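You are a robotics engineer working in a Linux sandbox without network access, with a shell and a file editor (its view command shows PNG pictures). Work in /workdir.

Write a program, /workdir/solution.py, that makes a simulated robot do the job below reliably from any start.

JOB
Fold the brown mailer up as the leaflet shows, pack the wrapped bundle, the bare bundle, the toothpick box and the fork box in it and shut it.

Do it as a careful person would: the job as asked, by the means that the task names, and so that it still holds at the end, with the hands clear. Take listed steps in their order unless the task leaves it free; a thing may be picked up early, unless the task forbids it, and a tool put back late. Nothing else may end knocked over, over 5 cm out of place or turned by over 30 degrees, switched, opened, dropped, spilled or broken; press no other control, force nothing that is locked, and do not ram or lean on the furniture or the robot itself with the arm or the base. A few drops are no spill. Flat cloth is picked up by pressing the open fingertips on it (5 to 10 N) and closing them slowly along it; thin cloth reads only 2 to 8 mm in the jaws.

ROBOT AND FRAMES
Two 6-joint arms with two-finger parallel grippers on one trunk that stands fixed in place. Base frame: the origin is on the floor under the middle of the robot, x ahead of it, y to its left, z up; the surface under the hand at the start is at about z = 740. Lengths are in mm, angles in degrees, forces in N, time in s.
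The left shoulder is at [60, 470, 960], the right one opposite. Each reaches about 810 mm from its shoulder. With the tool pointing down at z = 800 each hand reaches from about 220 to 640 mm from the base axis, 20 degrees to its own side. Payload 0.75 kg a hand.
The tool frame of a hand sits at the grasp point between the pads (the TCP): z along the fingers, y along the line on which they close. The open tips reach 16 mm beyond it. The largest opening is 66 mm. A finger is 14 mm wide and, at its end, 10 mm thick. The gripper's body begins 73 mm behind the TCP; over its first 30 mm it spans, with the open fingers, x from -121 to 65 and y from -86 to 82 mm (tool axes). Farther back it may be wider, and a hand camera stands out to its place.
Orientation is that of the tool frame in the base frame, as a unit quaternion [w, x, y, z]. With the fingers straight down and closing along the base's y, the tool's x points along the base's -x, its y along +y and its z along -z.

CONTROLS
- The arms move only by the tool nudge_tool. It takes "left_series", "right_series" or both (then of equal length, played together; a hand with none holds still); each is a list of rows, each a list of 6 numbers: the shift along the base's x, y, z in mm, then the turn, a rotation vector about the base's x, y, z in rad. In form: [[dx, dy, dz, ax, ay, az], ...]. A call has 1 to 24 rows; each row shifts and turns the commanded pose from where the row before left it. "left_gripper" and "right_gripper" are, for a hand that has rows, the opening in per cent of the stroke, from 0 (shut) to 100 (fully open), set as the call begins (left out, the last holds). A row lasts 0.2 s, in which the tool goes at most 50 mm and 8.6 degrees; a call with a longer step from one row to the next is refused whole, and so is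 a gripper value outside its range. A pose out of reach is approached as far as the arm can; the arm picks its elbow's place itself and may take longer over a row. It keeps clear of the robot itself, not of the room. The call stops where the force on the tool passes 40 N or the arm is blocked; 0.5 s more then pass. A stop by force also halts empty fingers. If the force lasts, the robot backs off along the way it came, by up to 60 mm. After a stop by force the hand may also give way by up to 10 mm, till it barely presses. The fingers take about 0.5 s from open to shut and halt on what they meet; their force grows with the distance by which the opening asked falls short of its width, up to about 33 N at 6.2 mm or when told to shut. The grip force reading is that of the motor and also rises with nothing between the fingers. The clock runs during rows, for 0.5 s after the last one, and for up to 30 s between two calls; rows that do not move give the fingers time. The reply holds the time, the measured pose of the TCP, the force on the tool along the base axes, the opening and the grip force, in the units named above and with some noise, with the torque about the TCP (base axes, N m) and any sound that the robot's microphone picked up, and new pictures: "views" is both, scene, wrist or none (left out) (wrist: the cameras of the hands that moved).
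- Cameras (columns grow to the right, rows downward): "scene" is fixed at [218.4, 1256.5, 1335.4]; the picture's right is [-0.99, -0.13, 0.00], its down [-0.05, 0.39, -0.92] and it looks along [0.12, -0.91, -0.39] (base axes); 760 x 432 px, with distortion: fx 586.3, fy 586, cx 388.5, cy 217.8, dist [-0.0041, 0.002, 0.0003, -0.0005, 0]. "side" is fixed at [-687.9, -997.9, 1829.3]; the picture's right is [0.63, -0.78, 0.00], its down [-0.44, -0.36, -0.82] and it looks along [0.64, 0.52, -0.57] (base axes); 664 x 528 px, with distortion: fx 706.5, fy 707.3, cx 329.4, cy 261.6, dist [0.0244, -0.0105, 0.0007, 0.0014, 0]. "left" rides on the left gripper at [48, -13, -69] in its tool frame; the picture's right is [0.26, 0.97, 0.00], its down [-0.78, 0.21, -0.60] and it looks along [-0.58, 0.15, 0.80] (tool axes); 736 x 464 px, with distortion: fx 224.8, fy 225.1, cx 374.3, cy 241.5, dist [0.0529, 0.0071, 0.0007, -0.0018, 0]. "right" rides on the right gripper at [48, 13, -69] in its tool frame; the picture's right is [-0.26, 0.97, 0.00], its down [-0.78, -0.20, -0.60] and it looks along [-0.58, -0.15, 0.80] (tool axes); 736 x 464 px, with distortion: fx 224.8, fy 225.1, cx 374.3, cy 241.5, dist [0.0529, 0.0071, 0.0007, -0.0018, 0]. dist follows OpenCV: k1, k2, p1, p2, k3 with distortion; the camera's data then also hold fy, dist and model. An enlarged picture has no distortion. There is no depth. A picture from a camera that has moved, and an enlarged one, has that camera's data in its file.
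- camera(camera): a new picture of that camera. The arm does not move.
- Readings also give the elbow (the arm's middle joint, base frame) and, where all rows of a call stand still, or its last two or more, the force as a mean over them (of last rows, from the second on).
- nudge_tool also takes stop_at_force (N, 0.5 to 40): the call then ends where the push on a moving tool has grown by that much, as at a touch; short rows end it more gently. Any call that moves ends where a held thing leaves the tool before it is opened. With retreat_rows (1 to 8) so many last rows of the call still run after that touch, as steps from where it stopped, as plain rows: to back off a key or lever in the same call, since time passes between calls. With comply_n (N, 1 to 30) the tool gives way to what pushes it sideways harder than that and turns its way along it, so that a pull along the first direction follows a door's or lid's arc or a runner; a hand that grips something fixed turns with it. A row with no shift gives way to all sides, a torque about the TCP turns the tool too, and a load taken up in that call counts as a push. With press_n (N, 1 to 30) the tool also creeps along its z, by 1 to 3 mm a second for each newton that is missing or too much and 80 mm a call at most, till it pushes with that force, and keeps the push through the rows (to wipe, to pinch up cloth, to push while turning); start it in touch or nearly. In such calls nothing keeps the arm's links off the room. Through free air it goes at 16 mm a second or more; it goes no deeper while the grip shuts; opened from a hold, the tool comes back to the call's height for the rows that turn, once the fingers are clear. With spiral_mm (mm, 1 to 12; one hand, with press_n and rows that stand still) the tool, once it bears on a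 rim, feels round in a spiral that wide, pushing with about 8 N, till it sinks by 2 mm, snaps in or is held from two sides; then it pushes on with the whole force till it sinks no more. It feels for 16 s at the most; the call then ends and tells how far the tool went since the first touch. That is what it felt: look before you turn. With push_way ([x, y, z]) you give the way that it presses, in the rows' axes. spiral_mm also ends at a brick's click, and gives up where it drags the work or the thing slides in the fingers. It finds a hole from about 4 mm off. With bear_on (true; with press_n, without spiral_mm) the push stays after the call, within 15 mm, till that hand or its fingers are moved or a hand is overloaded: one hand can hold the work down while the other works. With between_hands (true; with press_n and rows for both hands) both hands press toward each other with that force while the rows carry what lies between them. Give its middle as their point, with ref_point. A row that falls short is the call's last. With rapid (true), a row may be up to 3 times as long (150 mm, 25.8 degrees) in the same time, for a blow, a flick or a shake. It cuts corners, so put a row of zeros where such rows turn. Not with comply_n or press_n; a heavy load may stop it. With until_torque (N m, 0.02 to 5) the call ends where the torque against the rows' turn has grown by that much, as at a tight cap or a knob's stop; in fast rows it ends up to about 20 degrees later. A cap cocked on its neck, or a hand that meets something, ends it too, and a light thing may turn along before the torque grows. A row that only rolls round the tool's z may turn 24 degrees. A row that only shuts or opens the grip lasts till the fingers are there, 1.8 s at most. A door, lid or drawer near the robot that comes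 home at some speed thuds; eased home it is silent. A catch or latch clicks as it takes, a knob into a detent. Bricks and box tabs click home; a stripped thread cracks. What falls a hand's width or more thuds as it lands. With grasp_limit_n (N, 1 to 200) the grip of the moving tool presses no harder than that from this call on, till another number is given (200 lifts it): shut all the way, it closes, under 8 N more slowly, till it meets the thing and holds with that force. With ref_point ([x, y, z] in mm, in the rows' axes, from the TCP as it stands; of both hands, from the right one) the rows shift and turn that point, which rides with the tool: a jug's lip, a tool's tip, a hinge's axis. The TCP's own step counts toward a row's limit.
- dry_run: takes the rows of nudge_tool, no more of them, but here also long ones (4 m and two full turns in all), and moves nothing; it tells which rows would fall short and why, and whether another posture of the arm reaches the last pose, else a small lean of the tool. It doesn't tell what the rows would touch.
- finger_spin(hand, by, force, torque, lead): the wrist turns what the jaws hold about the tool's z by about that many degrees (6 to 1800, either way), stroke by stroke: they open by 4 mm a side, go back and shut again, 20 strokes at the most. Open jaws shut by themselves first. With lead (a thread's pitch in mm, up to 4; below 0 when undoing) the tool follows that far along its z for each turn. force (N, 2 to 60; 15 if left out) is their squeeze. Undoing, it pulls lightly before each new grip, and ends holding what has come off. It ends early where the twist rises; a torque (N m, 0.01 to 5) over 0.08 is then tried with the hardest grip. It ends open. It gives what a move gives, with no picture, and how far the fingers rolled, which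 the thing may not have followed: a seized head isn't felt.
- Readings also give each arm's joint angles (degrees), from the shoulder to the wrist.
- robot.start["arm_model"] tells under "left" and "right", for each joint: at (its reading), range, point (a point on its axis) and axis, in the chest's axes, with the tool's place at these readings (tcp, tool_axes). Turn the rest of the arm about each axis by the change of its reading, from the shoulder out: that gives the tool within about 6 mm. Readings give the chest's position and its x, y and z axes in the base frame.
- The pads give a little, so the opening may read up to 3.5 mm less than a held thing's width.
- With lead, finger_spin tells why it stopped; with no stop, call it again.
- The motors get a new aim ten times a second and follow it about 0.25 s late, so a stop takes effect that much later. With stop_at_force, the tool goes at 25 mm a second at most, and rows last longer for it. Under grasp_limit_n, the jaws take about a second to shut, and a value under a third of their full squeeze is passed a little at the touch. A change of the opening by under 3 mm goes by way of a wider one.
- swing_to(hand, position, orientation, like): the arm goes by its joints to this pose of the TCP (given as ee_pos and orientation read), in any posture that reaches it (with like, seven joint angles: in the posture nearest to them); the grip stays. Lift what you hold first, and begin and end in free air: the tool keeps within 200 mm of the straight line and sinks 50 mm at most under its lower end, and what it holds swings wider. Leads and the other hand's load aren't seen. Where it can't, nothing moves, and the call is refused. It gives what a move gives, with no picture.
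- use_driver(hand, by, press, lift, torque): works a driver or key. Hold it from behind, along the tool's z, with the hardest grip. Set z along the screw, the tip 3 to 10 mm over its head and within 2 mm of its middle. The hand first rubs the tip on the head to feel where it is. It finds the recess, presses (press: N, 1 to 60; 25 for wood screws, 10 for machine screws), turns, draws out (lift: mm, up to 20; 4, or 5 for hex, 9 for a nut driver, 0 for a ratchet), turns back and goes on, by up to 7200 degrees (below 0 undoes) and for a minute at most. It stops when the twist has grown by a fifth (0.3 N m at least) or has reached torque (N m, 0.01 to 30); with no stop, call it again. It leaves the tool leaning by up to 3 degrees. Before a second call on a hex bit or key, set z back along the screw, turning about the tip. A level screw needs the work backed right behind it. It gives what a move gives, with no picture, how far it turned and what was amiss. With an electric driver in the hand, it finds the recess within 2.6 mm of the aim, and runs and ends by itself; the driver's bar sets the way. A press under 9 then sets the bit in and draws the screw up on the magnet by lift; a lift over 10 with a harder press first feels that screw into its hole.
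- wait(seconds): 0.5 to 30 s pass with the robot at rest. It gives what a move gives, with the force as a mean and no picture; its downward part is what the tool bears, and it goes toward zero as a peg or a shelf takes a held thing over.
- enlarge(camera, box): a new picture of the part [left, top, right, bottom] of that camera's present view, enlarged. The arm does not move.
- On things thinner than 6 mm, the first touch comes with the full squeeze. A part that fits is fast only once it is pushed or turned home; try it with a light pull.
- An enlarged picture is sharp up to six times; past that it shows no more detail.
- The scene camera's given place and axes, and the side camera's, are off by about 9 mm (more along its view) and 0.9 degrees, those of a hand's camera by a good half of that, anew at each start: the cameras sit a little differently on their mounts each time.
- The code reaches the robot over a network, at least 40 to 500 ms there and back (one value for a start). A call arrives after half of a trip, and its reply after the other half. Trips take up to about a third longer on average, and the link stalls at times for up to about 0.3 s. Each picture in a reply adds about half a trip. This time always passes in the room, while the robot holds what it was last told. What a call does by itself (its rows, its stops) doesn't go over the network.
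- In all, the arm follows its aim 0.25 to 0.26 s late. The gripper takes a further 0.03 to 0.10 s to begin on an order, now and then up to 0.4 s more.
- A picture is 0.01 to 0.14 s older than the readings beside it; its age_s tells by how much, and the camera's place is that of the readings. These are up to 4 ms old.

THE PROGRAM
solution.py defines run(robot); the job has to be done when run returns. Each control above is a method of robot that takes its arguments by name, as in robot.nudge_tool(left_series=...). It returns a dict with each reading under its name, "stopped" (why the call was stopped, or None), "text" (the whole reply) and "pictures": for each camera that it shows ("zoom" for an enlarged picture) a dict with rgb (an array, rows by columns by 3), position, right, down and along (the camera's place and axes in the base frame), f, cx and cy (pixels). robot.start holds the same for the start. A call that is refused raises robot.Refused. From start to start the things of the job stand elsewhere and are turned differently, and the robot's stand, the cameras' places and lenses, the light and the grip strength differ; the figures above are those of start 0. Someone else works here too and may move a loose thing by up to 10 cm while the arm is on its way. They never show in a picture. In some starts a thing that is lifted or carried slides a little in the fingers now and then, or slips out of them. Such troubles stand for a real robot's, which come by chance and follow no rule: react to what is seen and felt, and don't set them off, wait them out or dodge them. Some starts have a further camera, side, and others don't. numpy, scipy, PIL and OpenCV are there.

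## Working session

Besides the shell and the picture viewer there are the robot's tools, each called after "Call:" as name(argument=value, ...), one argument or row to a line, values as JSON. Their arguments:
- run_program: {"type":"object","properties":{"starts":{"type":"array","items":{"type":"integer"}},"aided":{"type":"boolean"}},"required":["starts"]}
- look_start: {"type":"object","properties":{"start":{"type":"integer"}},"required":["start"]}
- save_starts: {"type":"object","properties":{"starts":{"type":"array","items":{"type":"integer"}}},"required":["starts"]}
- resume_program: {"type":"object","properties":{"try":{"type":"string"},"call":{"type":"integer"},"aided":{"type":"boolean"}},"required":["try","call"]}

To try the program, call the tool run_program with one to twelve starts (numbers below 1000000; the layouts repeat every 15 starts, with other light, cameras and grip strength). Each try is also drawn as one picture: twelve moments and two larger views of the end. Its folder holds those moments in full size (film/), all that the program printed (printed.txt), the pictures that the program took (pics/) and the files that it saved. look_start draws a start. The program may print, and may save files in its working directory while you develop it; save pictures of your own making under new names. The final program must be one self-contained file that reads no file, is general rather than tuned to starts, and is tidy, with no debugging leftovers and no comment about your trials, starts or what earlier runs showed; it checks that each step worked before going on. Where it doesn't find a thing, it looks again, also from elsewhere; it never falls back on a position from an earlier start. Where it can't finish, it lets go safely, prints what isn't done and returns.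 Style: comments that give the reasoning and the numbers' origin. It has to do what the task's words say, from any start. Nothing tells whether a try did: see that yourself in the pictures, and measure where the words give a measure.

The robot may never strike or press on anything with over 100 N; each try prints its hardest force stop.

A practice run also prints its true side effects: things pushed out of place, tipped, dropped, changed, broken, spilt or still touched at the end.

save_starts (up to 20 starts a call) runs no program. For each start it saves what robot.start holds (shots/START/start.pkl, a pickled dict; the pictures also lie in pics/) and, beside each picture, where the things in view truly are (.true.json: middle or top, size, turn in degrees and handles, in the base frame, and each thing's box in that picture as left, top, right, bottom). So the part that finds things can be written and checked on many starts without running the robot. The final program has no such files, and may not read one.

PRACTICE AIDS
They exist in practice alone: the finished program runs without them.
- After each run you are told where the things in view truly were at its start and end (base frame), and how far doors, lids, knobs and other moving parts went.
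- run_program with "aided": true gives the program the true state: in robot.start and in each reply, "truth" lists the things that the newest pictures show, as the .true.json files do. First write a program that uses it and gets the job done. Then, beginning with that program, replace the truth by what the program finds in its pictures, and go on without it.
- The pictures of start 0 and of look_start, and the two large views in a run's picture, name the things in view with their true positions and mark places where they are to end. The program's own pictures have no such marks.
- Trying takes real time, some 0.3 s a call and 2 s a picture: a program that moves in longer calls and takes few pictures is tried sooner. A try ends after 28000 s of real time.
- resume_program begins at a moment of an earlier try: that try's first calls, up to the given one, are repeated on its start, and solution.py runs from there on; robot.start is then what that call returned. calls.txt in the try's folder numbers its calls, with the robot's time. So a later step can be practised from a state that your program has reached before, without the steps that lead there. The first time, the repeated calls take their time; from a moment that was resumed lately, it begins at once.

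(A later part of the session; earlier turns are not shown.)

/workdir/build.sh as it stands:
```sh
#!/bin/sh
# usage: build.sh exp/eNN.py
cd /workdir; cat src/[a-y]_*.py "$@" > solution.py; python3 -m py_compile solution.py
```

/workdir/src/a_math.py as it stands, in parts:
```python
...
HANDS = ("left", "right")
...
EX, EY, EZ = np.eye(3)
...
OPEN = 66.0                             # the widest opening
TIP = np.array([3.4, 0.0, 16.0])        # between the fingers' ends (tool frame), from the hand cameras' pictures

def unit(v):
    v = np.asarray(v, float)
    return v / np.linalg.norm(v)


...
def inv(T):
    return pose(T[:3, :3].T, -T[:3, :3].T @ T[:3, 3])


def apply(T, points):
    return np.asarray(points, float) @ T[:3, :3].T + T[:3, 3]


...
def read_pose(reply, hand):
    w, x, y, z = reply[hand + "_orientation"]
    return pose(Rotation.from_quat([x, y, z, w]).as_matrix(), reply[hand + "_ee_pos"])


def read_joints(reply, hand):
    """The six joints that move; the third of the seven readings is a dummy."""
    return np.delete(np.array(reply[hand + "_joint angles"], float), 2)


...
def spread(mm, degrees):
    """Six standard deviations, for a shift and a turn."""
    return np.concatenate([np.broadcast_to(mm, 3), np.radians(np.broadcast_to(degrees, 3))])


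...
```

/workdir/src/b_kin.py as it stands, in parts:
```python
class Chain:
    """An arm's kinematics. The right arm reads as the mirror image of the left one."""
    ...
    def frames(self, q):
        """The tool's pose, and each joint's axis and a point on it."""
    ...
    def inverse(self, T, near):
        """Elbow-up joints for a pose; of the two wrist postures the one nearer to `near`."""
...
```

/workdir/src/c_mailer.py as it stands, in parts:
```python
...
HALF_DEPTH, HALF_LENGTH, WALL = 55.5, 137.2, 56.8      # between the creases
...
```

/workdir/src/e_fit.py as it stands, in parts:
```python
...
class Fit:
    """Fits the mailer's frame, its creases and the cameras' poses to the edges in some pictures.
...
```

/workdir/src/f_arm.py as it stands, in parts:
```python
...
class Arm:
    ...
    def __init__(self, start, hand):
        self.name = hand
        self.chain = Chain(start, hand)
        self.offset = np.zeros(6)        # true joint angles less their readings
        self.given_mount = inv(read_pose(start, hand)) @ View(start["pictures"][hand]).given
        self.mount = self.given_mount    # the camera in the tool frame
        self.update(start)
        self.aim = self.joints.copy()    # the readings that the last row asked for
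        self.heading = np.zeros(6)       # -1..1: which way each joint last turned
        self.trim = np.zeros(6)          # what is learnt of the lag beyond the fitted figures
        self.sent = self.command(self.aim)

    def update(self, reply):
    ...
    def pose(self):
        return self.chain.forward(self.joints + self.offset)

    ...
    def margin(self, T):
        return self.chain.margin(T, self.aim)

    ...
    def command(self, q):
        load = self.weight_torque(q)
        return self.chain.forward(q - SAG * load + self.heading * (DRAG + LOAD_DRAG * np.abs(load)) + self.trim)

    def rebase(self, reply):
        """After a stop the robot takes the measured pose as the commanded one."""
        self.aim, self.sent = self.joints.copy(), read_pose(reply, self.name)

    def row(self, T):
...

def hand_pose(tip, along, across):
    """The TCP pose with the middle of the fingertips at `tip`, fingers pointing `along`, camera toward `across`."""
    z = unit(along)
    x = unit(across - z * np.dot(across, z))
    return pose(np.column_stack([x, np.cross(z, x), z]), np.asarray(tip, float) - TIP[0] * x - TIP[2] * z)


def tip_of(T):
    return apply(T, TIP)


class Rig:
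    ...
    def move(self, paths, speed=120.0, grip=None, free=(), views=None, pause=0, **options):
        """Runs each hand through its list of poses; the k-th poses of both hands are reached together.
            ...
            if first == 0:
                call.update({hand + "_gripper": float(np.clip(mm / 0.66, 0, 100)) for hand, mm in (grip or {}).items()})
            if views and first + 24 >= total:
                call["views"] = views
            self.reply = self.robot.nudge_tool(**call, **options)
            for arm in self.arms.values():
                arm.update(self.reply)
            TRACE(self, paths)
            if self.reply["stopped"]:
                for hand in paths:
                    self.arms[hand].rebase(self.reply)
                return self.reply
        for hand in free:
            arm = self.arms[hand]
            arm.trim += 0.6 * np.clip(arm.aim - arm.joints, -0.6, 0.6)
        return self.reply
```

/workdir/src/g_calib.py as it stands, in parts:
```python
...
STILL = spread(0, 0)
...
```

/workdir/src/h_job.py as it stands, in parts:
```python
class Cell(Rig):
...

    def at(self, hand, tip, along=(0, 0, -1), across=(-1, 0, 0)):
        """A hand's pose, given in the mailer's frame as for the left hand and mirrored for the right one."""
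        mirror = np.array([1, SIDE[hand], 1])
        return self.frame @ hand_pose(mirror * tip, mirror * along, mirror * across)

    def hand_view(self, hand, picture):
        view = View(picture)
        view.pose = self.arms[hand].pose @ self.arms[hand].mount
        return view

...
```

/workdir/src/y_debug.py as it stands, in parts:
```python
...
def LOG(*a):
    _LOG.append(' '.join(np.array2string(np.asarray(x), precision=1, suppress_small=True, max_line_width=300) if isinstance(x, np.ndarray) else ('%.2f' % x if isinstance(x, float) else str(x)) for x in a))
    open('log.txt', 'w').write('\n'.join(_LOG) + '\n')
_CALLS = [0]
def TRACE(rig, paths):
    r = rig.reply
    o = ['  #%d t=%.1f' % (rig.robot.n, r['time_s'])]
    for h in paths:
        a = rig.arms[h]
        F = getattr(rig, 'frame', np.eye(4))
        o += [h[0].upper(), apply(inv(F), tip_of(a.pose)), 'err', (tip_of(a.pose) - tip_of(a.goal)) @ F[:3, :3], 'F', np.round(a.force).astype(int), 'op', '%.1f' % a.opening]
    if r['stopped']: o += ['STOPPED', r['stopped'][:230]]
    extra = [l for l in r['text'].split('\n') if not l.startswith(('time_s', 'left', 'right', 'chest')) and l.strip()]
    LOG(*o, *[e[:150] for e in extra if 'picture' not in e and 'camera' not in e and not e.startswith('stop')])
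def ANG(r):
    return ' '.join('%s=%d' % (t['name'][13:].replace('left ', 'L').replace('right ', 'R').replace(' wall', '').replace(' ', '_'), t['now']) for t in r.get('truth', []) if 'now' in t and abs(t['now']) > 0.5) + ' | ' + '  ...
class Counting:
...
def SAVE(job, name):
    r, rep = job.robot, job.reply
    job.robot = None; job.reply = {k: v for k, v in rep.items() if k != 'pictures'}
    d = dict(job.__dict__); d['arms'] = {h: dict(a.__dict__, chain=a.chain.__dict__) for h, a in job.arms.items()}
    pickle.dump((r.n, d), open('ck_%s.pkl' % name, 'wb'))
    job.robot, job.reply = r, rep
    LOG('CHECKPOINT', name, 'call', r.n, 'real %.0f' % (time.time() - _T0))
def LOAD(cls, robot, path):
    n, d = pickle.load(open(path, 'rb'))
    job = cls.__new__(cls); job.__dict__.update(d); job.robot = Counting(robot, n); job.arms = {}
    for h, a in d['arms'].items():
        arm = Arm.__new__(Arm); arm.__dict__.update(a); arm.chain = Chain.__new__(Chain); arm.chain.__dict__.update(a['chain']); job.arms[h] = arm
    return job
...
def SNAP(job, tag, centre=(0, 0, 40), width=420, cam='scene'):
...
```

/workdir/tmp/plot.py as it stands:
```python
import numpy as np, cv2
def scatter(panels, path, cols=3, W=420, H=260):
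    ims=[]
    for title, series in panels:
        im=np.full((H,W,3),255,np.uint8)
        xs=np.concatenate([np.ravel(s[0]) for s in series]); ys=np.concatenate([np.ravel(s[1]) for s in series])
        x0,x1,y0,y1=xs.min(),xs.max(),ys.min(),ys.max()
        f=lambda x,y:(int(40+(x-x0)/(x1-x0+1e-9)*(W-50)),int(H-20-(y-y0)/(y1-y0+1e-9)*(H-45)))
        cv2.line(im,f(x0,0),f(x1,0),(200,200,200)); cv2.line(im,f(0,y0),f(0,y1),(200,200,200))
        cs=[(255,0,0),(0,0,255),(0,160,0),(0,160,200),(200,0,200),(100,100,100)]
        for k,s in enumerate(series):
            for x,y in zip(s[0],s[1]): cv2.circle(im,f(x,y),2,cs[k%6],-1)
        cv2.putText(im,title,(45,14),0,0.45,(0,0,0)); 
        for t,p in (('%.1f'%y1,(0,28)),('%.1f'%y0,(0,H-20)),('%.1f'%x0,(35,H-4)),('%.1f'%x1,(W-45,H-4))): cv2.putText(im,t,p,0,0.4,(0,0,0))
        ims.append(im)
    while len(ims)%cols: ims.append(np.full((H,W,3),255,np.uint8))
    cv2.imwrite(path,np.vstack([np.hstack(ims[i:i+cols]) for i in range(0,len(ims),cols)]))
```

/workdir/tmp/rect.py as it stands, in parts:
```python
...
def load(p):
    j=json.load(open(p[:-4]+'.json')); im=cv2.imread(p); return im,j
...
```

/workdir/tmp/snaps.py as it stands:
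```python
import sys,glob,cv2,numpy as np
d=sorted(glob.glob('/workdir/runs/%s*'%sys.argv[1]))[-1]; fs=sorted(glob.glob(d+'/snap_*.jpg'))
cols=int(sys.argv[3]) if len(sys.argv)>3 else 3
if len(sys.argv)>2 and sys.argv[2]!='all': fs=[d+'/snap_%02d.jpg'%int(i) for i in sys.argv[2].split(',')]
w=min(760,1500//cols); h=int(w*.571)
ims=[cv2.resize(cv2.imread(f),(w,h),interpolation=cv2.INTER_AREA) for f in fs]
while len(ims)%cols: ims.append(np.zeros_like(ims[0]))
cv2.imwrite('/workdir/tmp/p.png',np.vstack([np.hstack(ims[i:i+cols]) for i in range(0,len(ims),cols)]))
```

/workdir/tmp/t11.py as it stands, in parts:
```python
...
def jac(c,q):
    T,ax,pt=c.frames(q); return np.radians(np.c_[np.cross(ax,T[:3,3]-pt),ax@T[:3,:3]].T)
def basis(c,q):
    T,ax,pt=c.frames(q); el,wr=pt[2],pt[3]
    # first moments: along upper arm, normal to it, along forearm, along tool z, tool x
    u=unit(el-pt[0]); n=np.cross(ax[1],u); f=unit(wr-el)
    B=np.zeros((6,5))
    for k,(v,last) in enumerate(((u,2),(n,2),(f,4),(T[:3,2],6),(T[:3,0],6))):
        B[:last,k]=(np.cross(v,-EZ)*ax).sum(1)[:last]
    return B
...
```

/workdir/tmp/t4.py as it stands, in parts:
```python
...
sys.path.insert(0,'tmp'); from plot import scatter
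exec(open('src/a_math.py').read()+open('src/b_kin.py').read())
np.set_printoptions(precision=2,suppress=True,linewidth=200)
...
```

View /workdir/tmp/p.png

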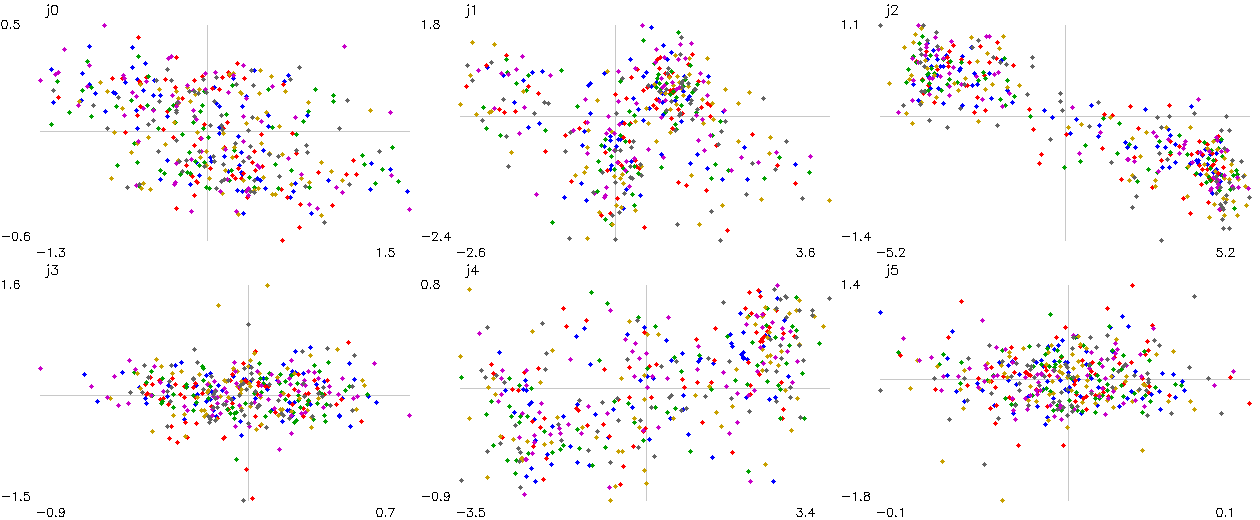

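```bash
cd /workdir; cat > tmp/t12.py <<'E'
exec(open('tmp/t11.py').read().split('data=[]')[0])
data=[]
for st in (8,2,5):
    s,log=pickle.load(open(f'runs/005_start{st}/log.pkl','rb'))
    for h in HANDS:
        c=Chain(s,h); q0=read_joints(s,h)
        Q=np.array([c.inverse(read_pose(r,h),read_joints(r,h)) for p,r in log])
        QC=np.array([c.inverse(p[h][-1],q) for (p,r),q in zip(log,Q)])
        JI=np.array([np.linalg.solve(jac(c,qc),jac(c,q0)) for qc in QC])
        J=[]
        for q in Q:
            T,ax,pt=c.frames(q); J.append(np.c_[np.cross(ax,T[:3,3]-pt)/1000,ax])
        W=np.array([r[h+'_ft_force']+r[h+'_torque'] for p,r in log])
        data.append((QC-Q,JI,np.array([basis(c,q) for q in Q]),np.array(J),np.abs(Q[:,4])>25,W))
print(np.concatenate([d[5] for d in data]).std(0))
for mode in ('pos','full'):
  def model(x,k):
    E,JI,B,J,good,W=data[k]; off=x[11+6*k:17+6*k]
    tau=-(x[:6]*(E+JI@off)+B@x[6:11])
    if mode=='pos': return np.einsum('nij,nj->ni',np.linalg.pinv(J[:,:,:3]),tau)
    return np.einsum('nij,nj->ni',np.linalg.pinv(J),tau)[:,:3]
  def res(x): return np.concatenate([((model(x,k)-data[k][5][:,:3])*data[k][4][:,None]).ravel() for k in range(6)]+[x[11:]*.5])
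  o=least_squares(res,np.r_[np.ones(6)*2,np.ones(5),np.zeros(36)],loss='soft_l1',f_scale=1); x=o.x
  R=o.fun[:-36].reshape(-1,3)
  print(mode,'K',np.round(x[:6],3),'\nG',x[6:11],'\noff',x[11:].reshape(-1,6)[:2],np.sqrt((R**2).sum(0)/(R!=0).sum(0)),np.median(np.abs(R),0))
  if mode=='pos': scatter([('F%d'%j,[(data[k][5][:,j],model(x,k)[:,j]) for k in range(6)]) for j in range(3)],'tmp/p.png')
E
python3 tmp/t12.py
```

```text
[7.82 7.44 3.12 0.18 0.2  0.07]
pos K [    1.46     1.16     7.71     2.07     2.5  -1228.63] 
G [ 1.1  -0.98  0.88  2.59 -0.07] 
off [[ 0.22 -0.85 -0.27 -0.3   0.11 -0.  ]
 [-0.07 -1.57  0.36 -0.3  -0.75  0.  ]] [3.32 3.39 1.99] [1.95 1.81 1.36]
full K [ 0.86  1.78  2.25  0.56  0.33 -0.12] 
G [ 1.12 -0.18  1.04  1.19  1.52] 
off [[ 0.06 -0.71 -0.57  0.14  0.3   0.95]
 [-0.22 -1.07 -0.34 -0.12  0.09 -2.03]] [2.74 2.85 1.22] [1.59 1.62 0.76]
```

```bash
cd /workdir; python3 - <<'E'
s=open('src/f_arm.py').read()
s=s.replace('''    def rebase(self, reply):
        """After a stop the robot takes the measured pose as the commanded one."""
        self.aim, self.sent = self.joints.copy(), read_pose(reply, self.name)
''','''    def rebase(self):
        """At the start and after a stop the robot is told to stay just where it is."""
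        self.aim = self.joints.copy()    # the readings that the last row asked for
        self.heading = np.zeros(6)       # -1..1: which way each joint last turned
        self.sent = self.command(self.aim)
''').replace('''        self.aim = self.joints.copy()    # the readings that the last row asked for
        self.heading = np.zeros(6)       # -1..1: which way each joint last turned
        self.trim = np.zeros(6)          # what is learnt of the lag beyond the fitted figures
        self.sent = self.command(self.aim)
''','''        self.trim = np.zeros(6)          # what is learnt of the lag beyond the fitted figures
        self.rebase()
''').replace("rebase(self.reply)","rebase()")
open('src/f_arm.py','w').write(s)
s=open('src/y_debug.py').read()
s=s.replace("def TRACE(rig, paths):\n","QUIET = [0]\ndef TRACE(rig, paths):\n    if QUIET[0] and not rig.reply['stopped']: return\n")
open('src/y_debug.py','w').write(s)
E
cat > exp/e05.py <<'E'


def run(robot):
    j=LOAD(Cell,robot,'/workdir/runs/007_start4/ck_survey.pkl')
    R=j.arms['right']; loc=lambda: apply(inv(j.frame),tip_of(R.pose))
    j.move({'left':j.at('left',(0,250,150))},grip={'left':0})
    QUIET[0]=1
    t=lambda d:np.tan(np.radians(d))
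    for name,al,ac,g,z0 in (('vert',(0,0,-1),(0,1,0),0,10),('x30',(t(30),0,-1),(0,1,0),0,12),('x-25',(-t(25),0,-1),(0,1,0),0,12),('x50',(t(50),0,-1),(0,1,0),0,14),
        ('y30',(0,-t(30),-1),(0,1,0),0,12),('y50',(0,-t(50),-1),(0,1,0),0,14),('y-25',(0,t(25),-1),(0,1,0),0,12),('open',(0,0,-1),(0,1,0),30,10),('open30',(t(30),0,-1),(0,1,0),30,20),('card',(0,0,-1),(0,1,0),0,14)):
        P=lambda z:j.at('right',(-15,285 if name!='card' else 230,z),al,ac)
        j.move({'right':P(30)},grip={'right':g},free=['right'])
        j.move({'right':P(z0)},speed=40,free=['right'])
        z=z0; tr=[]
        while z>-8:
            z-=1; j.move({'right':P(z)},speed=10); tr.append((loc()[2],R.force[2]))
            if len(tr)>2 and tr[-3][0]-tr[-1][0]<0.5 and loc()[2]-z>1.2: break
        LOG(name,'cmd',z,'z',np.array(tr)[-6:,0],'F',np.array(tr)[-6:,1],'op',R.opening)
        v=j.hand_view('right',j.robot.camera(camera='right')['pictures']['right'])
        try:
            f=Fit([v],j.frame,{},STILL,{},[spread(5,1)],(6,4,3,3)); LOG('   by camera',apply(inv(j.frame),tip_of(v.pose@inv(R.mount))),f.matched.sum(),f.share)
        except Exception as e: LOG('   fail',e)
        SNAP(j,name,loc()+[0,0,8],100)
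        j.move({'right':P(30)},speed=60)
E
./build.sh exp/e05.py
```

```text
(no output)
```

Call:
resume_program(
  try="007_start4",
  call=6,
)

```text
start 4: the program ran to its end; ended at 208 s after 200 calls; force stops 0; side effects: none; picture: runs/009_start4/film.png
truly, at the start (base frame, mm): brown mailer middle [379.0, 57.0, 741.0], turned -99.0 degrees; wrapped bundle middle [453.0, 365.0, 750.0], turned -85.0 degrees; brown mailer inside top [383.0, 56.0, 743.0], turned -99.0 degrees; bare bundle middle [526.0, -305.0, 750.0], turned -96.0 degrees; toothpick box middle [355.0, 471.0, 750.0], turned -35.0 degrees; fork box middle [414.0, -402.0, 750.0], turned -6.0 degrees; brown mailer right wall top middle [347.0, -138.0, 741.0], turned to 0.0 degrees (shut 90.0, open 0.0); brown mailer right inner wall middle [342.0, -169.0, 741.0], turned to 0.0 degrees (shut 90.0, open 0.0); brown mailer right outer wall middle [352.0, -107.0, 741.0], turned to 0.0 degrees (shut 90.0, open 0.0); brown mailer left front ear middle [323.0, 226.0, 741.0], turned to -0.0 degrees (shut 90.0, open 0.0); brown mailer left outer wall middle [406.0, 221.0, 741.0], turned to 0.0 degrees (shut 90.0, open 0.0); brown mailer right front ear middle [272.0, -86.0, 741.0], turned to -0.0 degrees (shut 90.0, open 0.0); brown mailer left wall top middle [411.0, 252.0, 741.0], turned to 0.0 degrees (shut 90.0, open 0.0); brown mailer left inner wall middle [416.0, 283.0, 741.0], turned to 0.0 degrees (shut 90.0, open 0.0); brown mailer right back ear middle [435.0, -113.0, 741.0], turned to 0.0 degrees (shut 90.0, open 0.0); brown mailer left back ear middle [486.0, 200.0, 741.0], turned to 0.0 degrees (shut 90.0, open 0.0)
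truly, at the end (base frame, mm): brown mailer middle [379.0, 57.0, 741.0], turned -99.0 degrees; wrapped bundle middle [453.0, 365.0, 750.0], turned -85.0 degrees; brown mailer inside top [383.0, 56.0, 743.0], turned -99.0 degrees; bare bundle middle [526.0, -305.0, 750.0], turned -96.0 degrees; toothpick box middle [355.0, 471.0, 750.0], turned -35.0 degrees; fork box middle [414.0, -402.0, 750.0], turned -6.0 degrees; brown mailer right inner wall middle [342.0, -169.0, 741.0], turned to 0.0 degrees (shut 90.0, open 0.0); brown mailer right wall top middle [347.0, -138.0, 741.0], turned to 0.0 degrees (shut 90.0, open 0.0); brown mailer right outer wall middle [352.0, -107.0, 741.0], turned to 0.0 degrees (shut 90.0, open 0.0); brown mailer right front ear middle [272.0, -86.0, 741.0], turned to -0.0 degrees (shut 90.0, open 0.0); brown mailer right back ear middle [435.0, -113.0, 741.0], turned to 0.0 degrees (shut 90.0, open 0.0); brown mailer left inner wall middle [416.0, 283.0, 741.0], turned to 0.0 degrees (shut 90.0, open 0.0); brown mailer left wall top middle [411.0, 252.0, 741.0], turned to 0.0 degrees (shut 90.0, open 0.0); brown mailer left outer wall middle [406.0, 221.0, 741.0], turned to 0.0 degrees (shut 90.0, open 0.0); brown mailer left back ear middle [486.0, 200.0, 741.0], turned to 0.0 degrees (shut 90.0, open 0.0); brown mailer left front ear middle [323.0, 226.0, 741.0], turned to -0.0 degrees (shut 90.0, open 0.0)
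truly, parts that move: brown mailer right wall top turns from 90 (shut) to 0 (open) degrees: 0 at the start, 0 to 0 on the way, 0 at the end; brown mailer right inner wall turns from 90 (shut) to 0 (open) degrees: 0 at the start, 0 to 0 on the way, 0 at the end; brown mailer right outer wall turns from 90 (shut) to 0 (open) degrees: 0 at the start, 0 to 0 on the way, 0 at the end; brown mailer left front ear turns from 90 (shut) to 0 (open) degrees: -0 at the start, -0 to -0 on the way, -0 at the end; brown mailer left outer wall turns from 90 (shut) to 0 (open) degrees: 0 at the start, 0 to 0 on the way, 0 at the end; brown mailer right front ear turns from 90 (shut) to 0 (open) degrees: -0 at the start, -0 to -0 on the way, -0 at the end; brown mailer left wall top turns from 90 (shut) to 0 (open) degrees: 0 at the start, 0 to 0 on the way, 0 at the end; brown mailer left inner wall turns from 90 (shut) to 0 (open) degrees: 0 at the start, 0 to 0 on the way, 0 at the end
```

```bash
cd /workdir; grep -v SNAP runs/009_start4/log.txt; python3 tmp/snaps.py 009 all 3
```

```text
  #7 t=22.3 L [ -1.7 250.5 148. ] err [-1.7  0.5 -2. ] F [13 -6 -1] op 0.0
vert cmd -2 z [ 1.9  1.6  0.5 -0.3 -0.3 -0.3] F [ 4.2  4.3  5.   8.  12.6 14.8] op 0.10
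   by camera [ -15.3 -285.7   -0.3] 0 0.00
x30 cmd 2 z [7.  5.7 5.4 4.3 4.2 4.2] F [ 5.2  5.7  5.6  7.2 11.  15.6] op 0.10
   by camera [ -15.4 -284.     4.2] 0 0.00
x-25 cmd 1 z [6.3 5.6 4.8 3.8 3.5 3.4] F [5.3 4.3 4.7 5.4 5.9 9.6] op 0.10
   by camera [ -13.4 -283.6    2.9] 4 0.13
x50 cmd 11 z [26.8 26.9 26.8] F [4.2 4.6 3.9] op 0.10
   by camera [ -13.5 -287.8   26.8] 0 0.00
y30 cmd -8 z [16.5 15.8 14.1 13.3 12.  10.8] F [5.3 5.3 5.2 5.  5.7 5.5] op 0.10
   by camera [ -22.7 -291.4   10.8] 0 0.00
y50 cmd -8 z [14.6 14.2 12.8 12.8 11.7 10.8] F [5.4 5.6 5.9 5.3 5.4 6. ] op 0.10
   by camera [ -40.  -292.8   11.3] 20 0.32
y-25 cmd 9 z [32.1 32.  31.7] F [2.3 3.4 3.5] op 0.10
   by camera [ -20.2 -293.9   32.2] 2 0.33
open cmd -8 z [17.4 16.7 15.6 14.7 13.7 12.4] F [4.1 4.2 5.3 4.9 4.5 4.7] op 29.90
   by camera [ -37.4 -304.3   11.7] 13 0.62
open30 cmd -8 z [14.9 13.2 12.6 10.9 10.2  9.3] F [3.3 5.2 4.5 4.5 5.1 4.7] op 29.90
   by camera [ -32.8 -299.7    8.4] 41 0.71
card cmd -8 z [13.7 13.2 12.1 10.6 10.1  9.1] F [4.2 4.5 4.7 4.  4.6 4. ] op 0.00
   by camera [ -48.8 -261.2    9.1] 5 0.42
```

View /workdir/tmp/p.png

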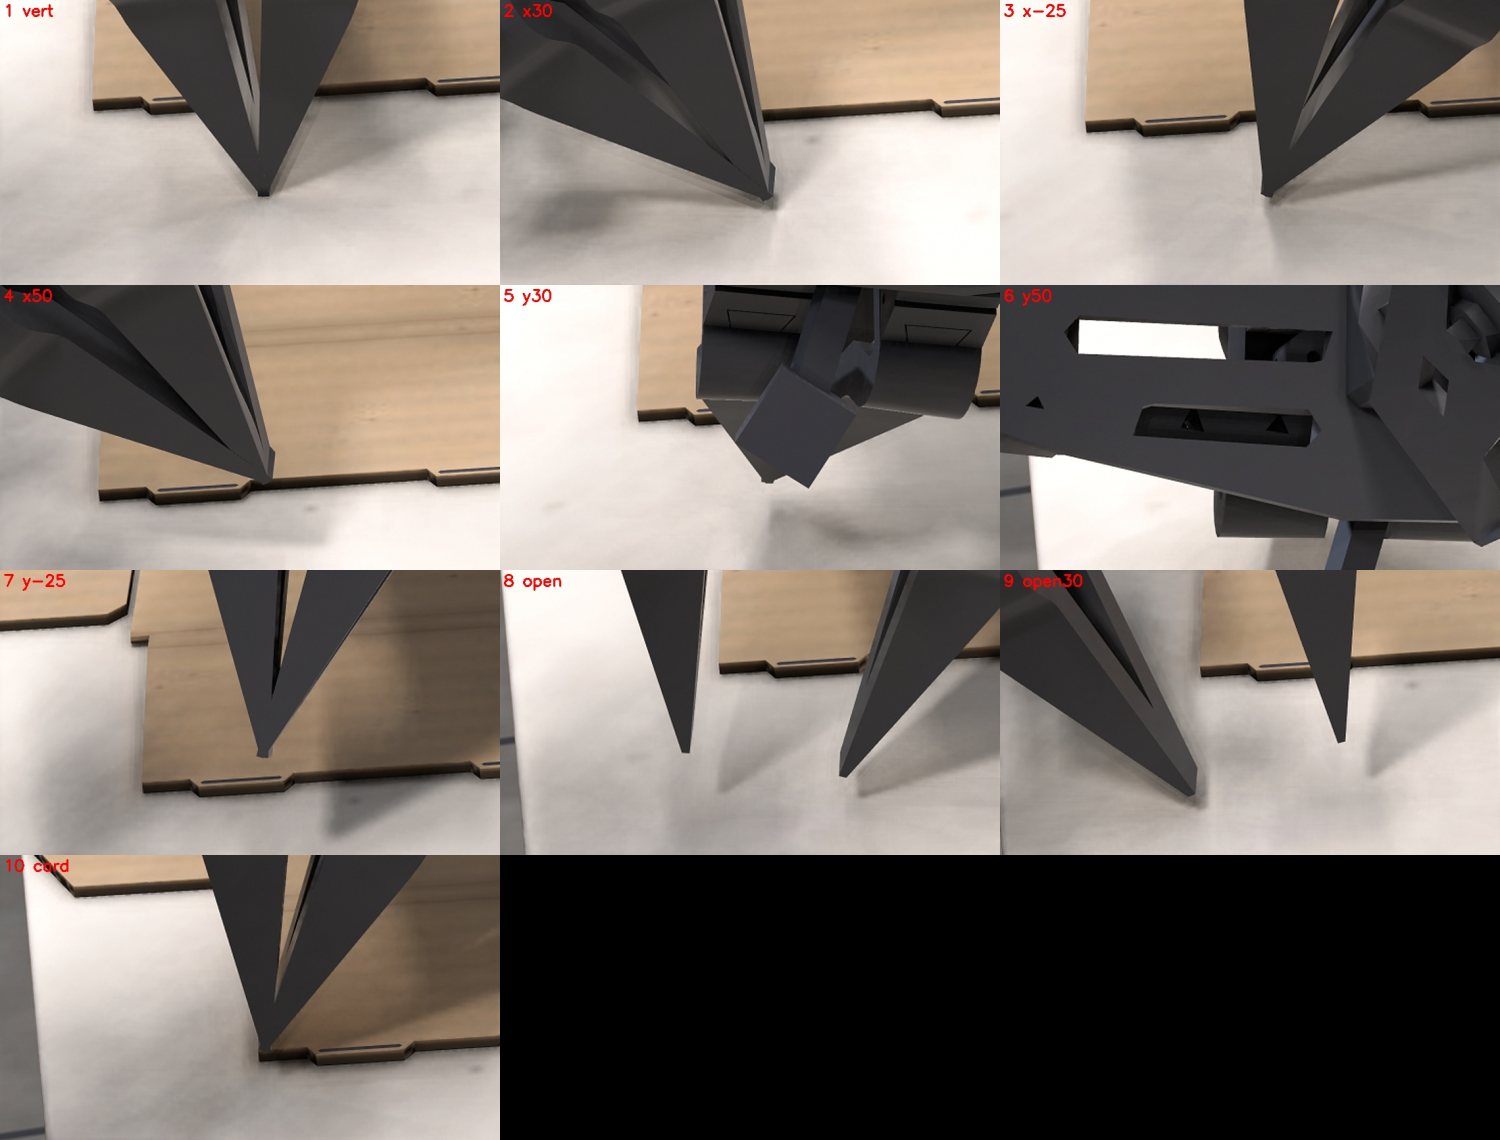

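```bash
cd /workdir
cat > exp/e06.py <<'E'


def feel(j,hand,way,far,lag=1.3,step=1.0):
    a=j.arms[hand]; way=unit(way); T=a.goal; e0=(tip_of(a.goal)-tip_of(a.pose))@way; best=e0; tr=[]
    for s in np.arange(step,far+.01,step):
        j.move({hand:pose(p=way*s)@T},speed=10); e=(tip_of(a.goal)-tip_of(a.pose))@way; tr.append((e,-a.force@way)); best=min(best,e)
        if e-max(best,-0.5)>lag: break
    LOG('feel',hand,apply(inv(j.frame),tip_of(a.pose)),'lag',np.array(tr)[-8:,0],'F',np.array(tr)[-8:,1])
def run(robot):
    j=LOAD(Cell,robot,'/workdir/runs/007_start4/ck_survey.pkl')
    R=j.arms['right']; loc=lambda: apply(inv(j.frame),tip_of(R.pose))
    P=lambda y,z:j.at('right',(0,y,z),(0,0,-1),(0,1,0))
    LOG('margin',R.margin(j.at('right',(-15,285,30),(1.19,0,-1),(0,1,0))), R.chain.inverse(j.at('right',(-15,285,30),(1.19,0,-1),(0,1,0)),R.aim),R.chain.range)
    hold=lambda z:j.at('left',(0,30,z),(0.05,-0.15,-1),(-1,0,0))
    j.move({'left':hold(25),'right':P(268,25)},grip={'left':0,'right':0},free=HANDS)
    j.move({'left':hold(10),'right':P(268,4)},speed=40,free=HANDS)
    QUIET[0]=1
    feel(j,'left',-EZ,12,2.0)
    feel(j,'right',-EZ,8,1.0)
    j.move({'right':pose(p=(0,0,1.2))@R.goal},speed=10)
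    feel(j,'right',j.frame[:3,1],14,1.5)
    QUIET[0]=0
    SNAP(j,'butt',(0,-250,10),150)
    g=apply(inv(j.frame),tip_of(R.goal)); r0=-g[1]-7-HALF_LENGTH
    def arc(a,r): return P(7+HALF_LENGTH+r*np.cos(np.radians(a)),g[2]+r*np.sin(np.radians(a)))
    for a in (2,4,8,12,16):
        j.move({'right':[arc(a,r0)]},speed=15)
        SNAP(j,str(a),(0,-250,20),150)
    SAVE(j,'a')
    T=j.at('right',(-15,285,60),(1.19,0,-1),(0,1,0))
    LOG(j.move({'right':[P(290,60),T]})['text'])
E
./build.sh exp/e06.py
```

```text
(no output)
```

Call:
resume_program(
  try="007_start4",
  call=6,
  aided=true,
)

```text
start 4: the program ran to its end; ended at 54 s after 33 calls; force stops 0; side effects: sample box is still touched; picture: runs/010_start4/film.png
truly, at the start (base frame, mm): brown mailer middle [379.0, 57.0, 741.0], turned -99.0 degrees; wrapped bundle middle [453.0, 365.0, 750.0], turned -85.0 degrees; brown mailer inside top [383.0, 56.0, 743.0], turned -99.0 degrees; bare bundle middle [526.0, -305.0, 750.0], turned -96.0 degrees; toothpick box middle [355.0, 471.0, 750.0], turned -35.0 degrees; fork box middle [414.0, -402.0, 750.0], turned -6.0 degrees; brown mailer right wall top middle [347.0, -138.0, 741.0], turned to 0.0 degrees (shut 90.0, open 0.0); brown mailer right inner wall middle [342.0, -169.0, 741.0], turned to 0.0 degrees (shut 90.0, open 0.0); brown mailer right outer wall middle [352.0, -107.0, 741.0], turned to 0.0 degrees (shut 90.0, open 0.0); brown mailer left front ear middle [323.0, 226.0, 741.0], turned to -0.0 degrees (shut 90.0, open 0.0); brown mailer left outer wall middle [406.0, 221.0, 741.0], turned to 0.0 degrees (shut 90.0, open 0.0); brown mailer right front ear middle [272.0, -86.0, 741.0], turned to -0.0 degrees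 (shut 90.0, open 0.0); brown mailer left wall top middle [411.0, 252.0, 741.0], turned to 0.0 degrees (shut 90.0, open 0.0); brown mailer left inner wall middle [416.0, 283.0, 741.0], turned to 0.0 degrees (shut 90.0, open 0.0); brown mailer right back ear middle [435.0, -113.0, 741.0], turned to 0.0 degrees (shut 90.0, open 0.0); brown mailer left back ear middle [486.0, 200.0, 741.0], turned to 0.0 degrees (shut 90.0, open 0.0)
truly, at the end (base frame, mm): brown mailer middle [380.0, 57.0, 741.0], turned -99.0 degrees; wrapped bundle middle [453.0, 365.0, 750.0], turned -85.0 degrees; brown mailer inside top [383.0, 56.0, 743.0], turned -99.0 degrees; bare bundle middle [526.0, -305.0, 750.0], turned -96.0 degrees; toothpick box middle [355.0, 471.0, 750.0], turned -35.0 degrees; fork box middle [414.0, -402.0, 750.0], turned -6.0 degrees; brown mailer back wall middle [463.0, 43.0, 741.0], turned to 0.0 degrees (shut 90.0, open 0.0); brown mailer right inner wall middle [343.0, -170.0, 744.0], turned to 1.3 degrees (shut 90.0, open 0.0); brown mailer front wall middle [297.0, 70.0, 742.0], turned to 0.0 degrees (shut 90.0, open 0.0); brown mailer right wall top middle [348.0, -139.0, 742.0], turned to 1.2 degrees (shut 90.0, open 0.0); brown mailer left outer wall middle [406.0, 220.0, 741.0], turned to 0.0 degrees (shut 90.0, open 0.0); brown mailer right outer wall middle [353.0, -107.0, 742.0], turned to 0.6 degrees (shut 90.0, open 0.0); brown mailer left back ear middle [487.0, 200.0, 741.0], turned to 0.0 degrees (shut 90.0, open 0.0); brown mailer left front ear middle [323.0, 226.0, 742.0], turned to 0.0 degrees (shut 90.0, open 0.0); brown mailer right front ear middle [272.0, -86.0, 742.0], turned to 0.0 degrees (shut 90.0, open 0.0); brown mailer left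 wall top middle [411.0, 252.0, 742.0], turned to -0.0 degrees (shut 90.0, open 0.0)
truly, parts that move: brown mailer right wall top turns from 90 (shut) to 0 (open) degrees: 0 at the start, 0 to 1.2 on the way, 1.2 at the end; brown mailer right inner wall turns from 90 (shut) to 0 (open) degrees: 0 at the start, 0 to 1.3 on the way, 1.3 at the end; brown mailer right outer wall turns from 90 (shut) to 0 (open) degrees: 0 at the start, 0 to 2.2 on the way, 0.6 at the end; brown mailer left front ear turns from 90 (shut) to 0 (open) degrees: -0 at the start, -0 to -0 on the way, 0 at the end; brown mailer left outer wall turns from 90 (shut) to 0 (open) degrees: 0 at the start, 0 to 0 on the way, 0 at the end; brown mailer right front ear turns from 90 (shut) to 0 (open) degrees: -0 at the start, -0 to -0 on the way, 0 at the end; brown mailer left wall top turns from 90 (shut) to 0 (open) degrees: 0 at the start, 0 to 0 on the way, -0 at the end; brown mailer left inner wall turns from 90 (shut) to 0 (open) degrees: 0 at the start, 0 to 0 on the way, 0 at the end
```

```bash
cd /workdir; cat runs/010_start4/log.txt; python3 tmp/snaps.py 010 all 3
```

```text
margin 40.68 [ 70.7  29.3 131.6 -83.5  49.4  65. ] [[-175.  175.]
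 [-104.   70.]
 [   2.  178.]
 [-175.  175.]
 [-105.  126.]
 [-175.  175.]]
  #7 t=25.8 L [ 0.8 30.9 25.3] err [0.8 0.9 0.3] F [-7 10  4] op 0.0 R [   0.1 -267.3   25. ] err [ 0.1  0.7 -0. ] F [ 7  8 -7] op 0.0
  #8 t=27.0 L [ 3.  28.2 12.1] err [ 3.  -1.8  2.1] F [ 2 -3  4] op 0.0 R [   0.7 -268.9    4. ] err [ 0.7 -0.9  0. ] F [1 1 4] op 0.0
feel left [ 0.9 29.1  3.9] lag [ 0.9  0.3  1.2  0.5 -0.6  0.1  0.9  1.9] F [4.2 4.1 4.4 4.4 5.2 4.2 5.2 5.6]
feel right [  -0.9 -271.7    0.2] lag [-2.3 -1.8 -0.8  0.2  1.2] F [ 3.3  3.8  8.2 11.4 13.1]
feel right [   0.  -265.9    0.2] lag [3.5 1.1 1.1 2.  2.9] F [ 4.2  9.1  9.6 10.9 13.2]
SNAP 1 butt  | [379.0, 57.0, 741.0] yaw -99.0 tilt 0
  #29 t=44.3 R [   0.1 -266.     1.5] err [ 0.1 -3.1 -2.9] F [ 3 -2 -9] op 0.0
SNAP 2 2 Router=0 | [379.0, 57.0, 741.0] yaw -99.0 tilt 0
  #31 t=45.6 R [   0.4 -265.9    5.6] err [ 0.4 -3.1 -2.9] F [ 3  1 -9] op 0.0
SNAP 3 4 Rwall_top=0 Router=2 | [379.0, 57.0, 741.0] yaw -99.0 tilt 0
  #33 t=47.0 R [  -0.  -262.3   16. ] err [-0.  -0.5 -0.8] F [ 0 -1 -8] op 0.0
SNAP 4 8 Rinner=1 Rwall_top=1 Router=0 | [379.0, 57.0, 741.0] yaw -99.0 tilt 0
  #35 t=48.5 R [  -0.1 -260.7   24.7] err [-0.1 -0.3 -0.2] F [ 1  0 -8] op 0.0
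SNAP 5 12 Rinner=1 Rwall_top=1 Router=0 | [379.0, 57.0, 741.0] yaw -99.0 tilt 0
  #37 t=50.0 R [   0.2 -259.4   32.7] err [ 0.2 -1.  -0.2] F [ 0 -2 -8] op 0.0
SNAP 6 16 Rinner=1 Rwall_top=1 Router=0 | [379.0, 57.0, 741.0] yaw -99.0 tilt 0
CHECKPOINT a call 38 real 40
  #39 t=53.5 R [ -12.3 -286.4   59.4] err [ 2.7 -1.4 -0.6] F [2 1 4] op 0.0
time_s: 53.5
left_ee_pos: [386.3, 86.0, 759.3]
left_orientation: [0.03, 0.092, 0.993, -0.073]
left_ft_force: [-1.4, 1.6, 8.6]
left_torque: [0.16, 0.08, 0.0]
left_opening: 0.0
left_gripper_force: 22.7
left_joint angles: [48.2, 41.3, 0.0, 87.9, 5.6, 42.7, 33.7]
left_elbow: [220.3, 288.3, 1146.4]
right_ee_pos: [311.3, -197.8, 815.9]
right_orientation: [0.275, -0.605, 0.691, -0.285]
right_ft_force: [1.6, 1.2, 4.4]
right_torque: [0.14, 0.24, 0.07]
right_opening: 0.0
right_gripper_force: 22.3
right_joint angles: [69.5, 21.1, 0.0, 131.0, -78.0, 45.7, 53.7]
right_elbow: [116.8, -317.9, 1217.9]
right hand out of reach, approached as far as the arm can: row 13 (row 13: the arm would meet the robot's body; short by 4.0 mm and 4.0 degrees)
right joints allow a turn about the tool's z of: [0.0, -10.0]
chest position: [-0.3, -0.1, 959.9]
chest axes: [[1.0, 0.0, 0.0001], [0.0, 1.0, 0.0], [-0.0001, 0.0, 1.0]]
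```

View /workdir/tmp/p.png

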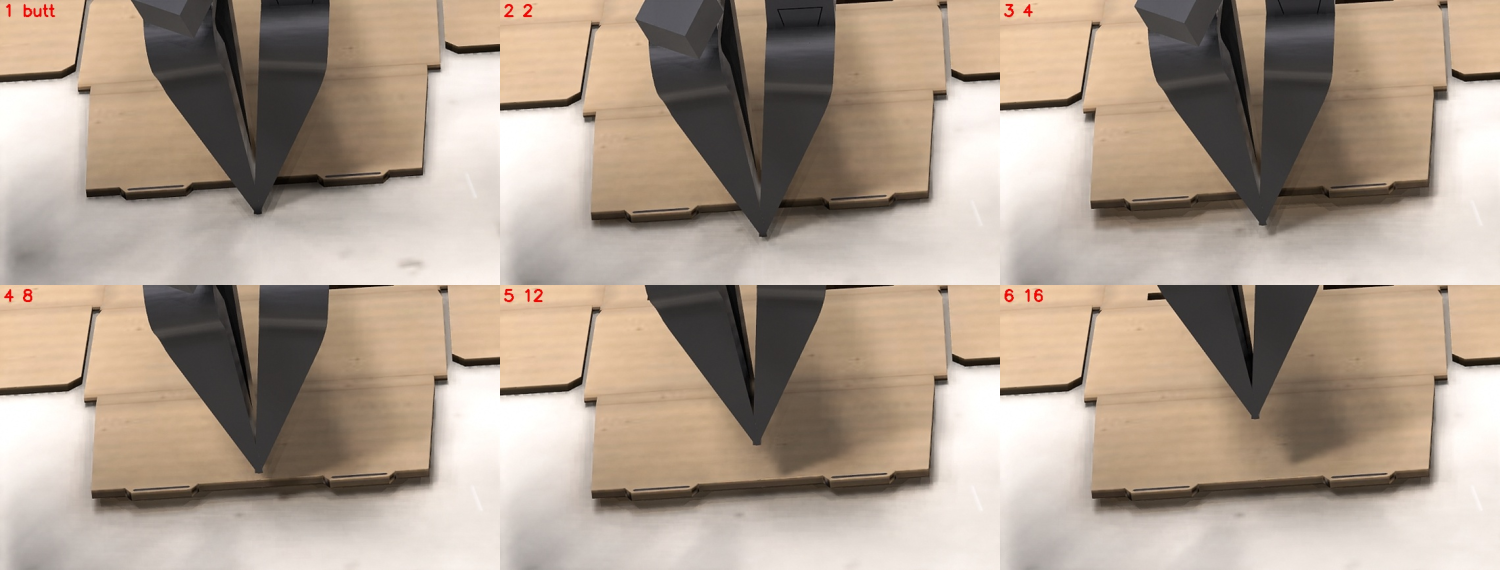

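```bash
cd /workdir; python3 - <<'E'
s=open('src/a_math.py').read()
s=s.replace("TIP = np.array([3.4, 0.0, 16.0])        # between the fingers' ends (tool frame), from the hand cameras' pictures","TIP = np.array([0.0, 0.0, 16.0])        # the middle between the fingers' ends (tool frame)\nPAD_X, PAD_Y = 7.0, 9.5                 # half a finger's width, and its thickness")
open('src/a_math.py','w').write(s)
s=open('src/f_arm.py').read()
s=s.replace('''def hand_pose(tip, along, across):
    """The TCP pose with the middle of the fingertips at `tip`, fingers pointing `along`, camera toward `across`."""
    z = unit(along)
    x = unit(across - z * np.dot(across, z))
    return pose(np.column_stack([x, np.cross(z, x), z]), np.asarray(tip, float) - TIP[0] * x - TIP[2] * z)
''','''def hand_pose(place, along, across, point=TIP):
    """The TCP pose with the tool's `point` at `place`, the fingers pointing `along`, the camera toward `across`."""
    z = unit(along)
    x = unit(across - z * np.dot(across, z))
    R = np.column_stack([x, np.cross(z, x), z])
    return pose(R, place - R @ point)
''')
s=s.replace('''            if self.reply["stopped"]:
                for hand in paths:
                    self.arms[hand].rebase()
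                return self.reply
''','''            short = [hand for hand in paths if self.reply["stopped"] or hand + " hand out of reach" in self.reply["text"]]
            for hand in short:
                self.arms[hand].rebase()
            if short:
                return self.reply
''')
open('src/f_arm.py','w').write(s)
s=open('src/h_job.py').read()
s=s.replace("def at(self, hand, tip, along=(0, 0, -1), across=(-1, 0, 0)):","def at(self, hand, place, along=(0, 0, -1), across=(-1, 0, 0), point=TIP):").replace("hand_pose(mirror * tip, mirror * along, mirror * across)","hand_pose(mirror * place, mirror * along, mirror * across, mirror * point)")
open('src/h_job.py','w').write(s)
s=open('src/y_debug.py').read()
s=s.replace("if QUIET[0] and not rig.reply['stopped']: return","if QUIET[0] and not rig.reply['stopped'] and 'out of reach' not in rig.reply['text']: return").replace("not e.startswith('stop')]","not e.startswith('stop')], *[l[:200] for l in r['text'].split('\\n') if 'out of reach' in l]")
s=s.replace("'%s=%d' %","'%s=%.0f' %")
s+='''
def feel(j,hand,way,far,lag=1.3,step=1.0):
    a=j.arms[hand]; way=unit(way); T=a.goal; e0=(tip_of(a.goal)-tip_of(a.pose))@way; best=e0; tr=[]; q=QUIET[0]; QUIET[0]=1
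    for s in np.arange(step,far+.01,step):
        j.move({hand:pose(p=way*s)@T},speed=10); e=(tip_of(a.goal)-tip_of(a.pose))@way; tr.append((e,-a.force@way)); best=min(best,e)
        if e-max(best,-0.5)>lag: break
    QUIET[0]=q
    LOG('feel',hand,apply(inv(j.frame),tip_of(a.pose)),'lag',np.array(tr)[-8:,0],'F',np.array(tr)[-8:,1])
'''
open('src/y_debug.py','w').write(s)
E
cat > exp/e07.py <<'E'


def run(robot):
    j=LOAD(Cell,robot,'/workdir/runs/007_start4/ck_survey.pkl')
    R=j.arms['right']; E=np.array([-7,0,16.])
    lean=lambda d:(0,-np.sin(np.radians(d)),-np.cos(np.radians(d)))
    P=lambda y,z,d=0:j.at('right',(0,y,z),lean(d),(0,1,0),E)
    hold=lambda z:j.at('left',(0,30,z),(0.05,-0.15,-1),(-1,0,0))
    j.move({'left':hold(25),'right':P(262,25)},grip={'left':0,'right':0},free=HANDS)
    j.move({'left':hold(10),'right':P(262,5)},speed=40,free=HANDS)
    j.move({'left':hold(1),'right':P(262,0)},speed=10)
    j.move({'right':P(253,0.3)},speed=10)
    SNAP(j,'butt',(0,-250,10),150)
    def arc(a,r,d): return P(HALF_LENGTH+r*np.cos(np.radians(a)),r*np.sin(np.radians(a)),d)
    j.move({'right':[arc(a,r,d) for a,r,d in ((3,115.5,0),(6,115.5,8),(9,115,16),(12,114,24),(15,112,32),(18,108,40))]},speed=200)
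    SNAP(j,'18',(0,-220,20),250)
    SAVE(j,'a')
    j.move({'right':[arc(20,80,45),arc(25,55,45),arc(45,50,45)]},speed=60)
    SNAP(j,'45',(0,-170,40),350)
    j.move({'right':P(200,20,45)},speed=40)
    SNAP(j,'back',(0,-170,40),350)
    j.move({'right':[arc(a,50,45) for a in (45,60,75,90)]},speed=40)
    SNAP(j,'90',(0,-170,40),350)
    j.move({'right':P(200,30,45)},speed=40)
    SNAP(j,'back',(0,-170,40),350)
    j.robot.wait(seconds=20)
    SNAP(j,'wait',(0,-170,40),350)
E
./build.sh exp/e07.py
```

```text
(no output)
```

Call:
resume_program(
  try="007_start4",
  call=6,
  aided=true,
)

```text
start 4: the program ran to its end; ended at 63 s after 17 calls; force stops 0; side effects: sample box is still touched; picture: runs/011_start4/film.png
truly, at the start (base frame, mm): brown mailer middle [379.0, 57.0, 741.0], turned -99.0 degrees; wrapped bundle middle [453.0, 365.0, 750.0], turned -85.0 degrees; brown mailer inside top [383.0, 56.0, 743.0], turned -99.0 degrees; bare bundle middle [526.0, -305.0, 750.0], turned -96.0 degrees; toothpick box middle [355.0, 471.0, 750.0], turned -35.0 degrees; fork box middle [414.0, -402.0, 750.0], turned -6.0 degrees; brown mailer right wall top middle [347.0, -138.0, 741.0], turned to 0.0 degrees (shut 90.0, open 0.0); brown mailer right inner wall middle [342.0, -169.0, 741.0], turned to 0.0 degrees (shut 90.0, open 0.0); brown mailer right outer wall middle [352.0, -107.0, 741.0], turned to 0.0 degrees (shut 90.0, open 0.0); brown mailer left front ear middle [323.0, 226.0, 741.0], turned to -0.0 degrees (shut 90.0, open 0.0); brown mailer left outer wall middle [406.0, 221.0, 741.0], turned to 0.0 degrees (shut 90.0, open 0.0); brown mailer right front ear middle [272.0, -86.0, 741.0], turned to -0.0 degrees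 (shut 90.0, open 0.0); brown mailer left wall top middle [411.0, 252.0, 741.0], turned to 0.0 degrees (shut 90.0, open 0.0); brown mailer left inner wall middle [416.0, 283.0, 741.0], turned to 0.0 degrees (shut 90.0, open 0.0); brown mailer right back ear middle [435.0, -113.0, 741.0], turned to 0.0 degrees (shut 90.0, open 0.0); brown mailer left back ear middle [486.0, 200.0, 741.0], turned to 0.0 degrees (shut 90.0, open 0.0)
truly, at the end (base frame, mm): brown mailer middle [379.0, 57.0, 741.0], turned -99.0 degrees; wrapped bundle middle [453.0, 365.0, 750.0], turned -85.0 degrees; brown mailer inside top [383.0, 57.0, 743.0], turned -99.0 degrees; bare bundle middle [526.0, -305.0, 750.0], turned -96.0 degrees; toothpick box middle [355.0, 471.0, 750.0], turned -35.0 degrees; fork box middle [414.0, -402.0, 750.0], turned -6.0 degrees; brown mailer right inner wall middle [342.0, -169.0, 743.0], turned to 0.4 degrees (shut 90.0, open 0.0); brown mailer right wall top middle [347.0, -138.0, 742.0], turned to 0.5 degrees (shut 90.0, open 0.0); brown mailer right outer wall middle [352.0, -107.0, 742.0], turned to 0.9 degrees (shut 90.0, open 0.0); brown mailer front wall middle [297.0, 71.0, 742.0], turned to 0.1 degrees (shut 90.0, open 0.0); brown mailer back wall middle [462.0, 43.0, 741.0], turned to 0.0 degrees (shut 90.0, open 0.0); brown mailer right back ear middle [435.0, -112.0, 742.0], turned to 0.0 degrees (shut 90.0, open 0.0); brown mailer right front ear middle [272.0, -85.0, 742.0], turned to -0.0 degrees (shut 90.0, open 0.0); brown mailer left outer wall middle [407.0, 221.0, 742.0], turned to 0.0 degrees (shut 90.0, open 0.0); brown mailer left front ear middle [324.0, 227.0, 742.0], turned to 0.0 degrees (shut 90.0, open 0.0); brown mailer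 left back ear middle [487.0, 200.0, 742.0], turned to 0.0 degrees (shut 90.0, open 0.0)
truly, parts that move: brown mailer right wall top turns from 90 (shut) to 0 (open) degrees: 0 at the start, 0 to 0.5 on the way, 0.5 at the end; brown mailer right inner wall turns from 90 (shut) to 0 (open) degrees: 0 at the start, 0 to 0.4 on the way, 0.4 at the end; brown mailer right outer wall turns from 90 (shut) to 0 (open) degrees: 0 at the start, 0 to 0.9 on the way, 0.9 at the end; brown mailer left front ear turns from 90 (shut) to 0 (open) degrees: -0 at the start, -0 to -0 on the way, 0 at the end; brown mailer left outer wall turns from 90 (shut) to 0 (open) degrees: 0 at the start, 0 to 0 on the way, 0 at the end; brown mailer right front ear turns from 90 (shut) to 0 (open) degrees: -0 at the start, -0 to -0 on the way, -0 at the end; brown mailer left wall top turns from 90 (shut) to 0 (open) degrees: 0 at the start, 0 to 0 on the way, 0 at the end; brown mailer left inner wall turns from 90 (shut) to 0 (open) degrees: 0 at the start, 0 to 0 on the way, 0 at the end
```

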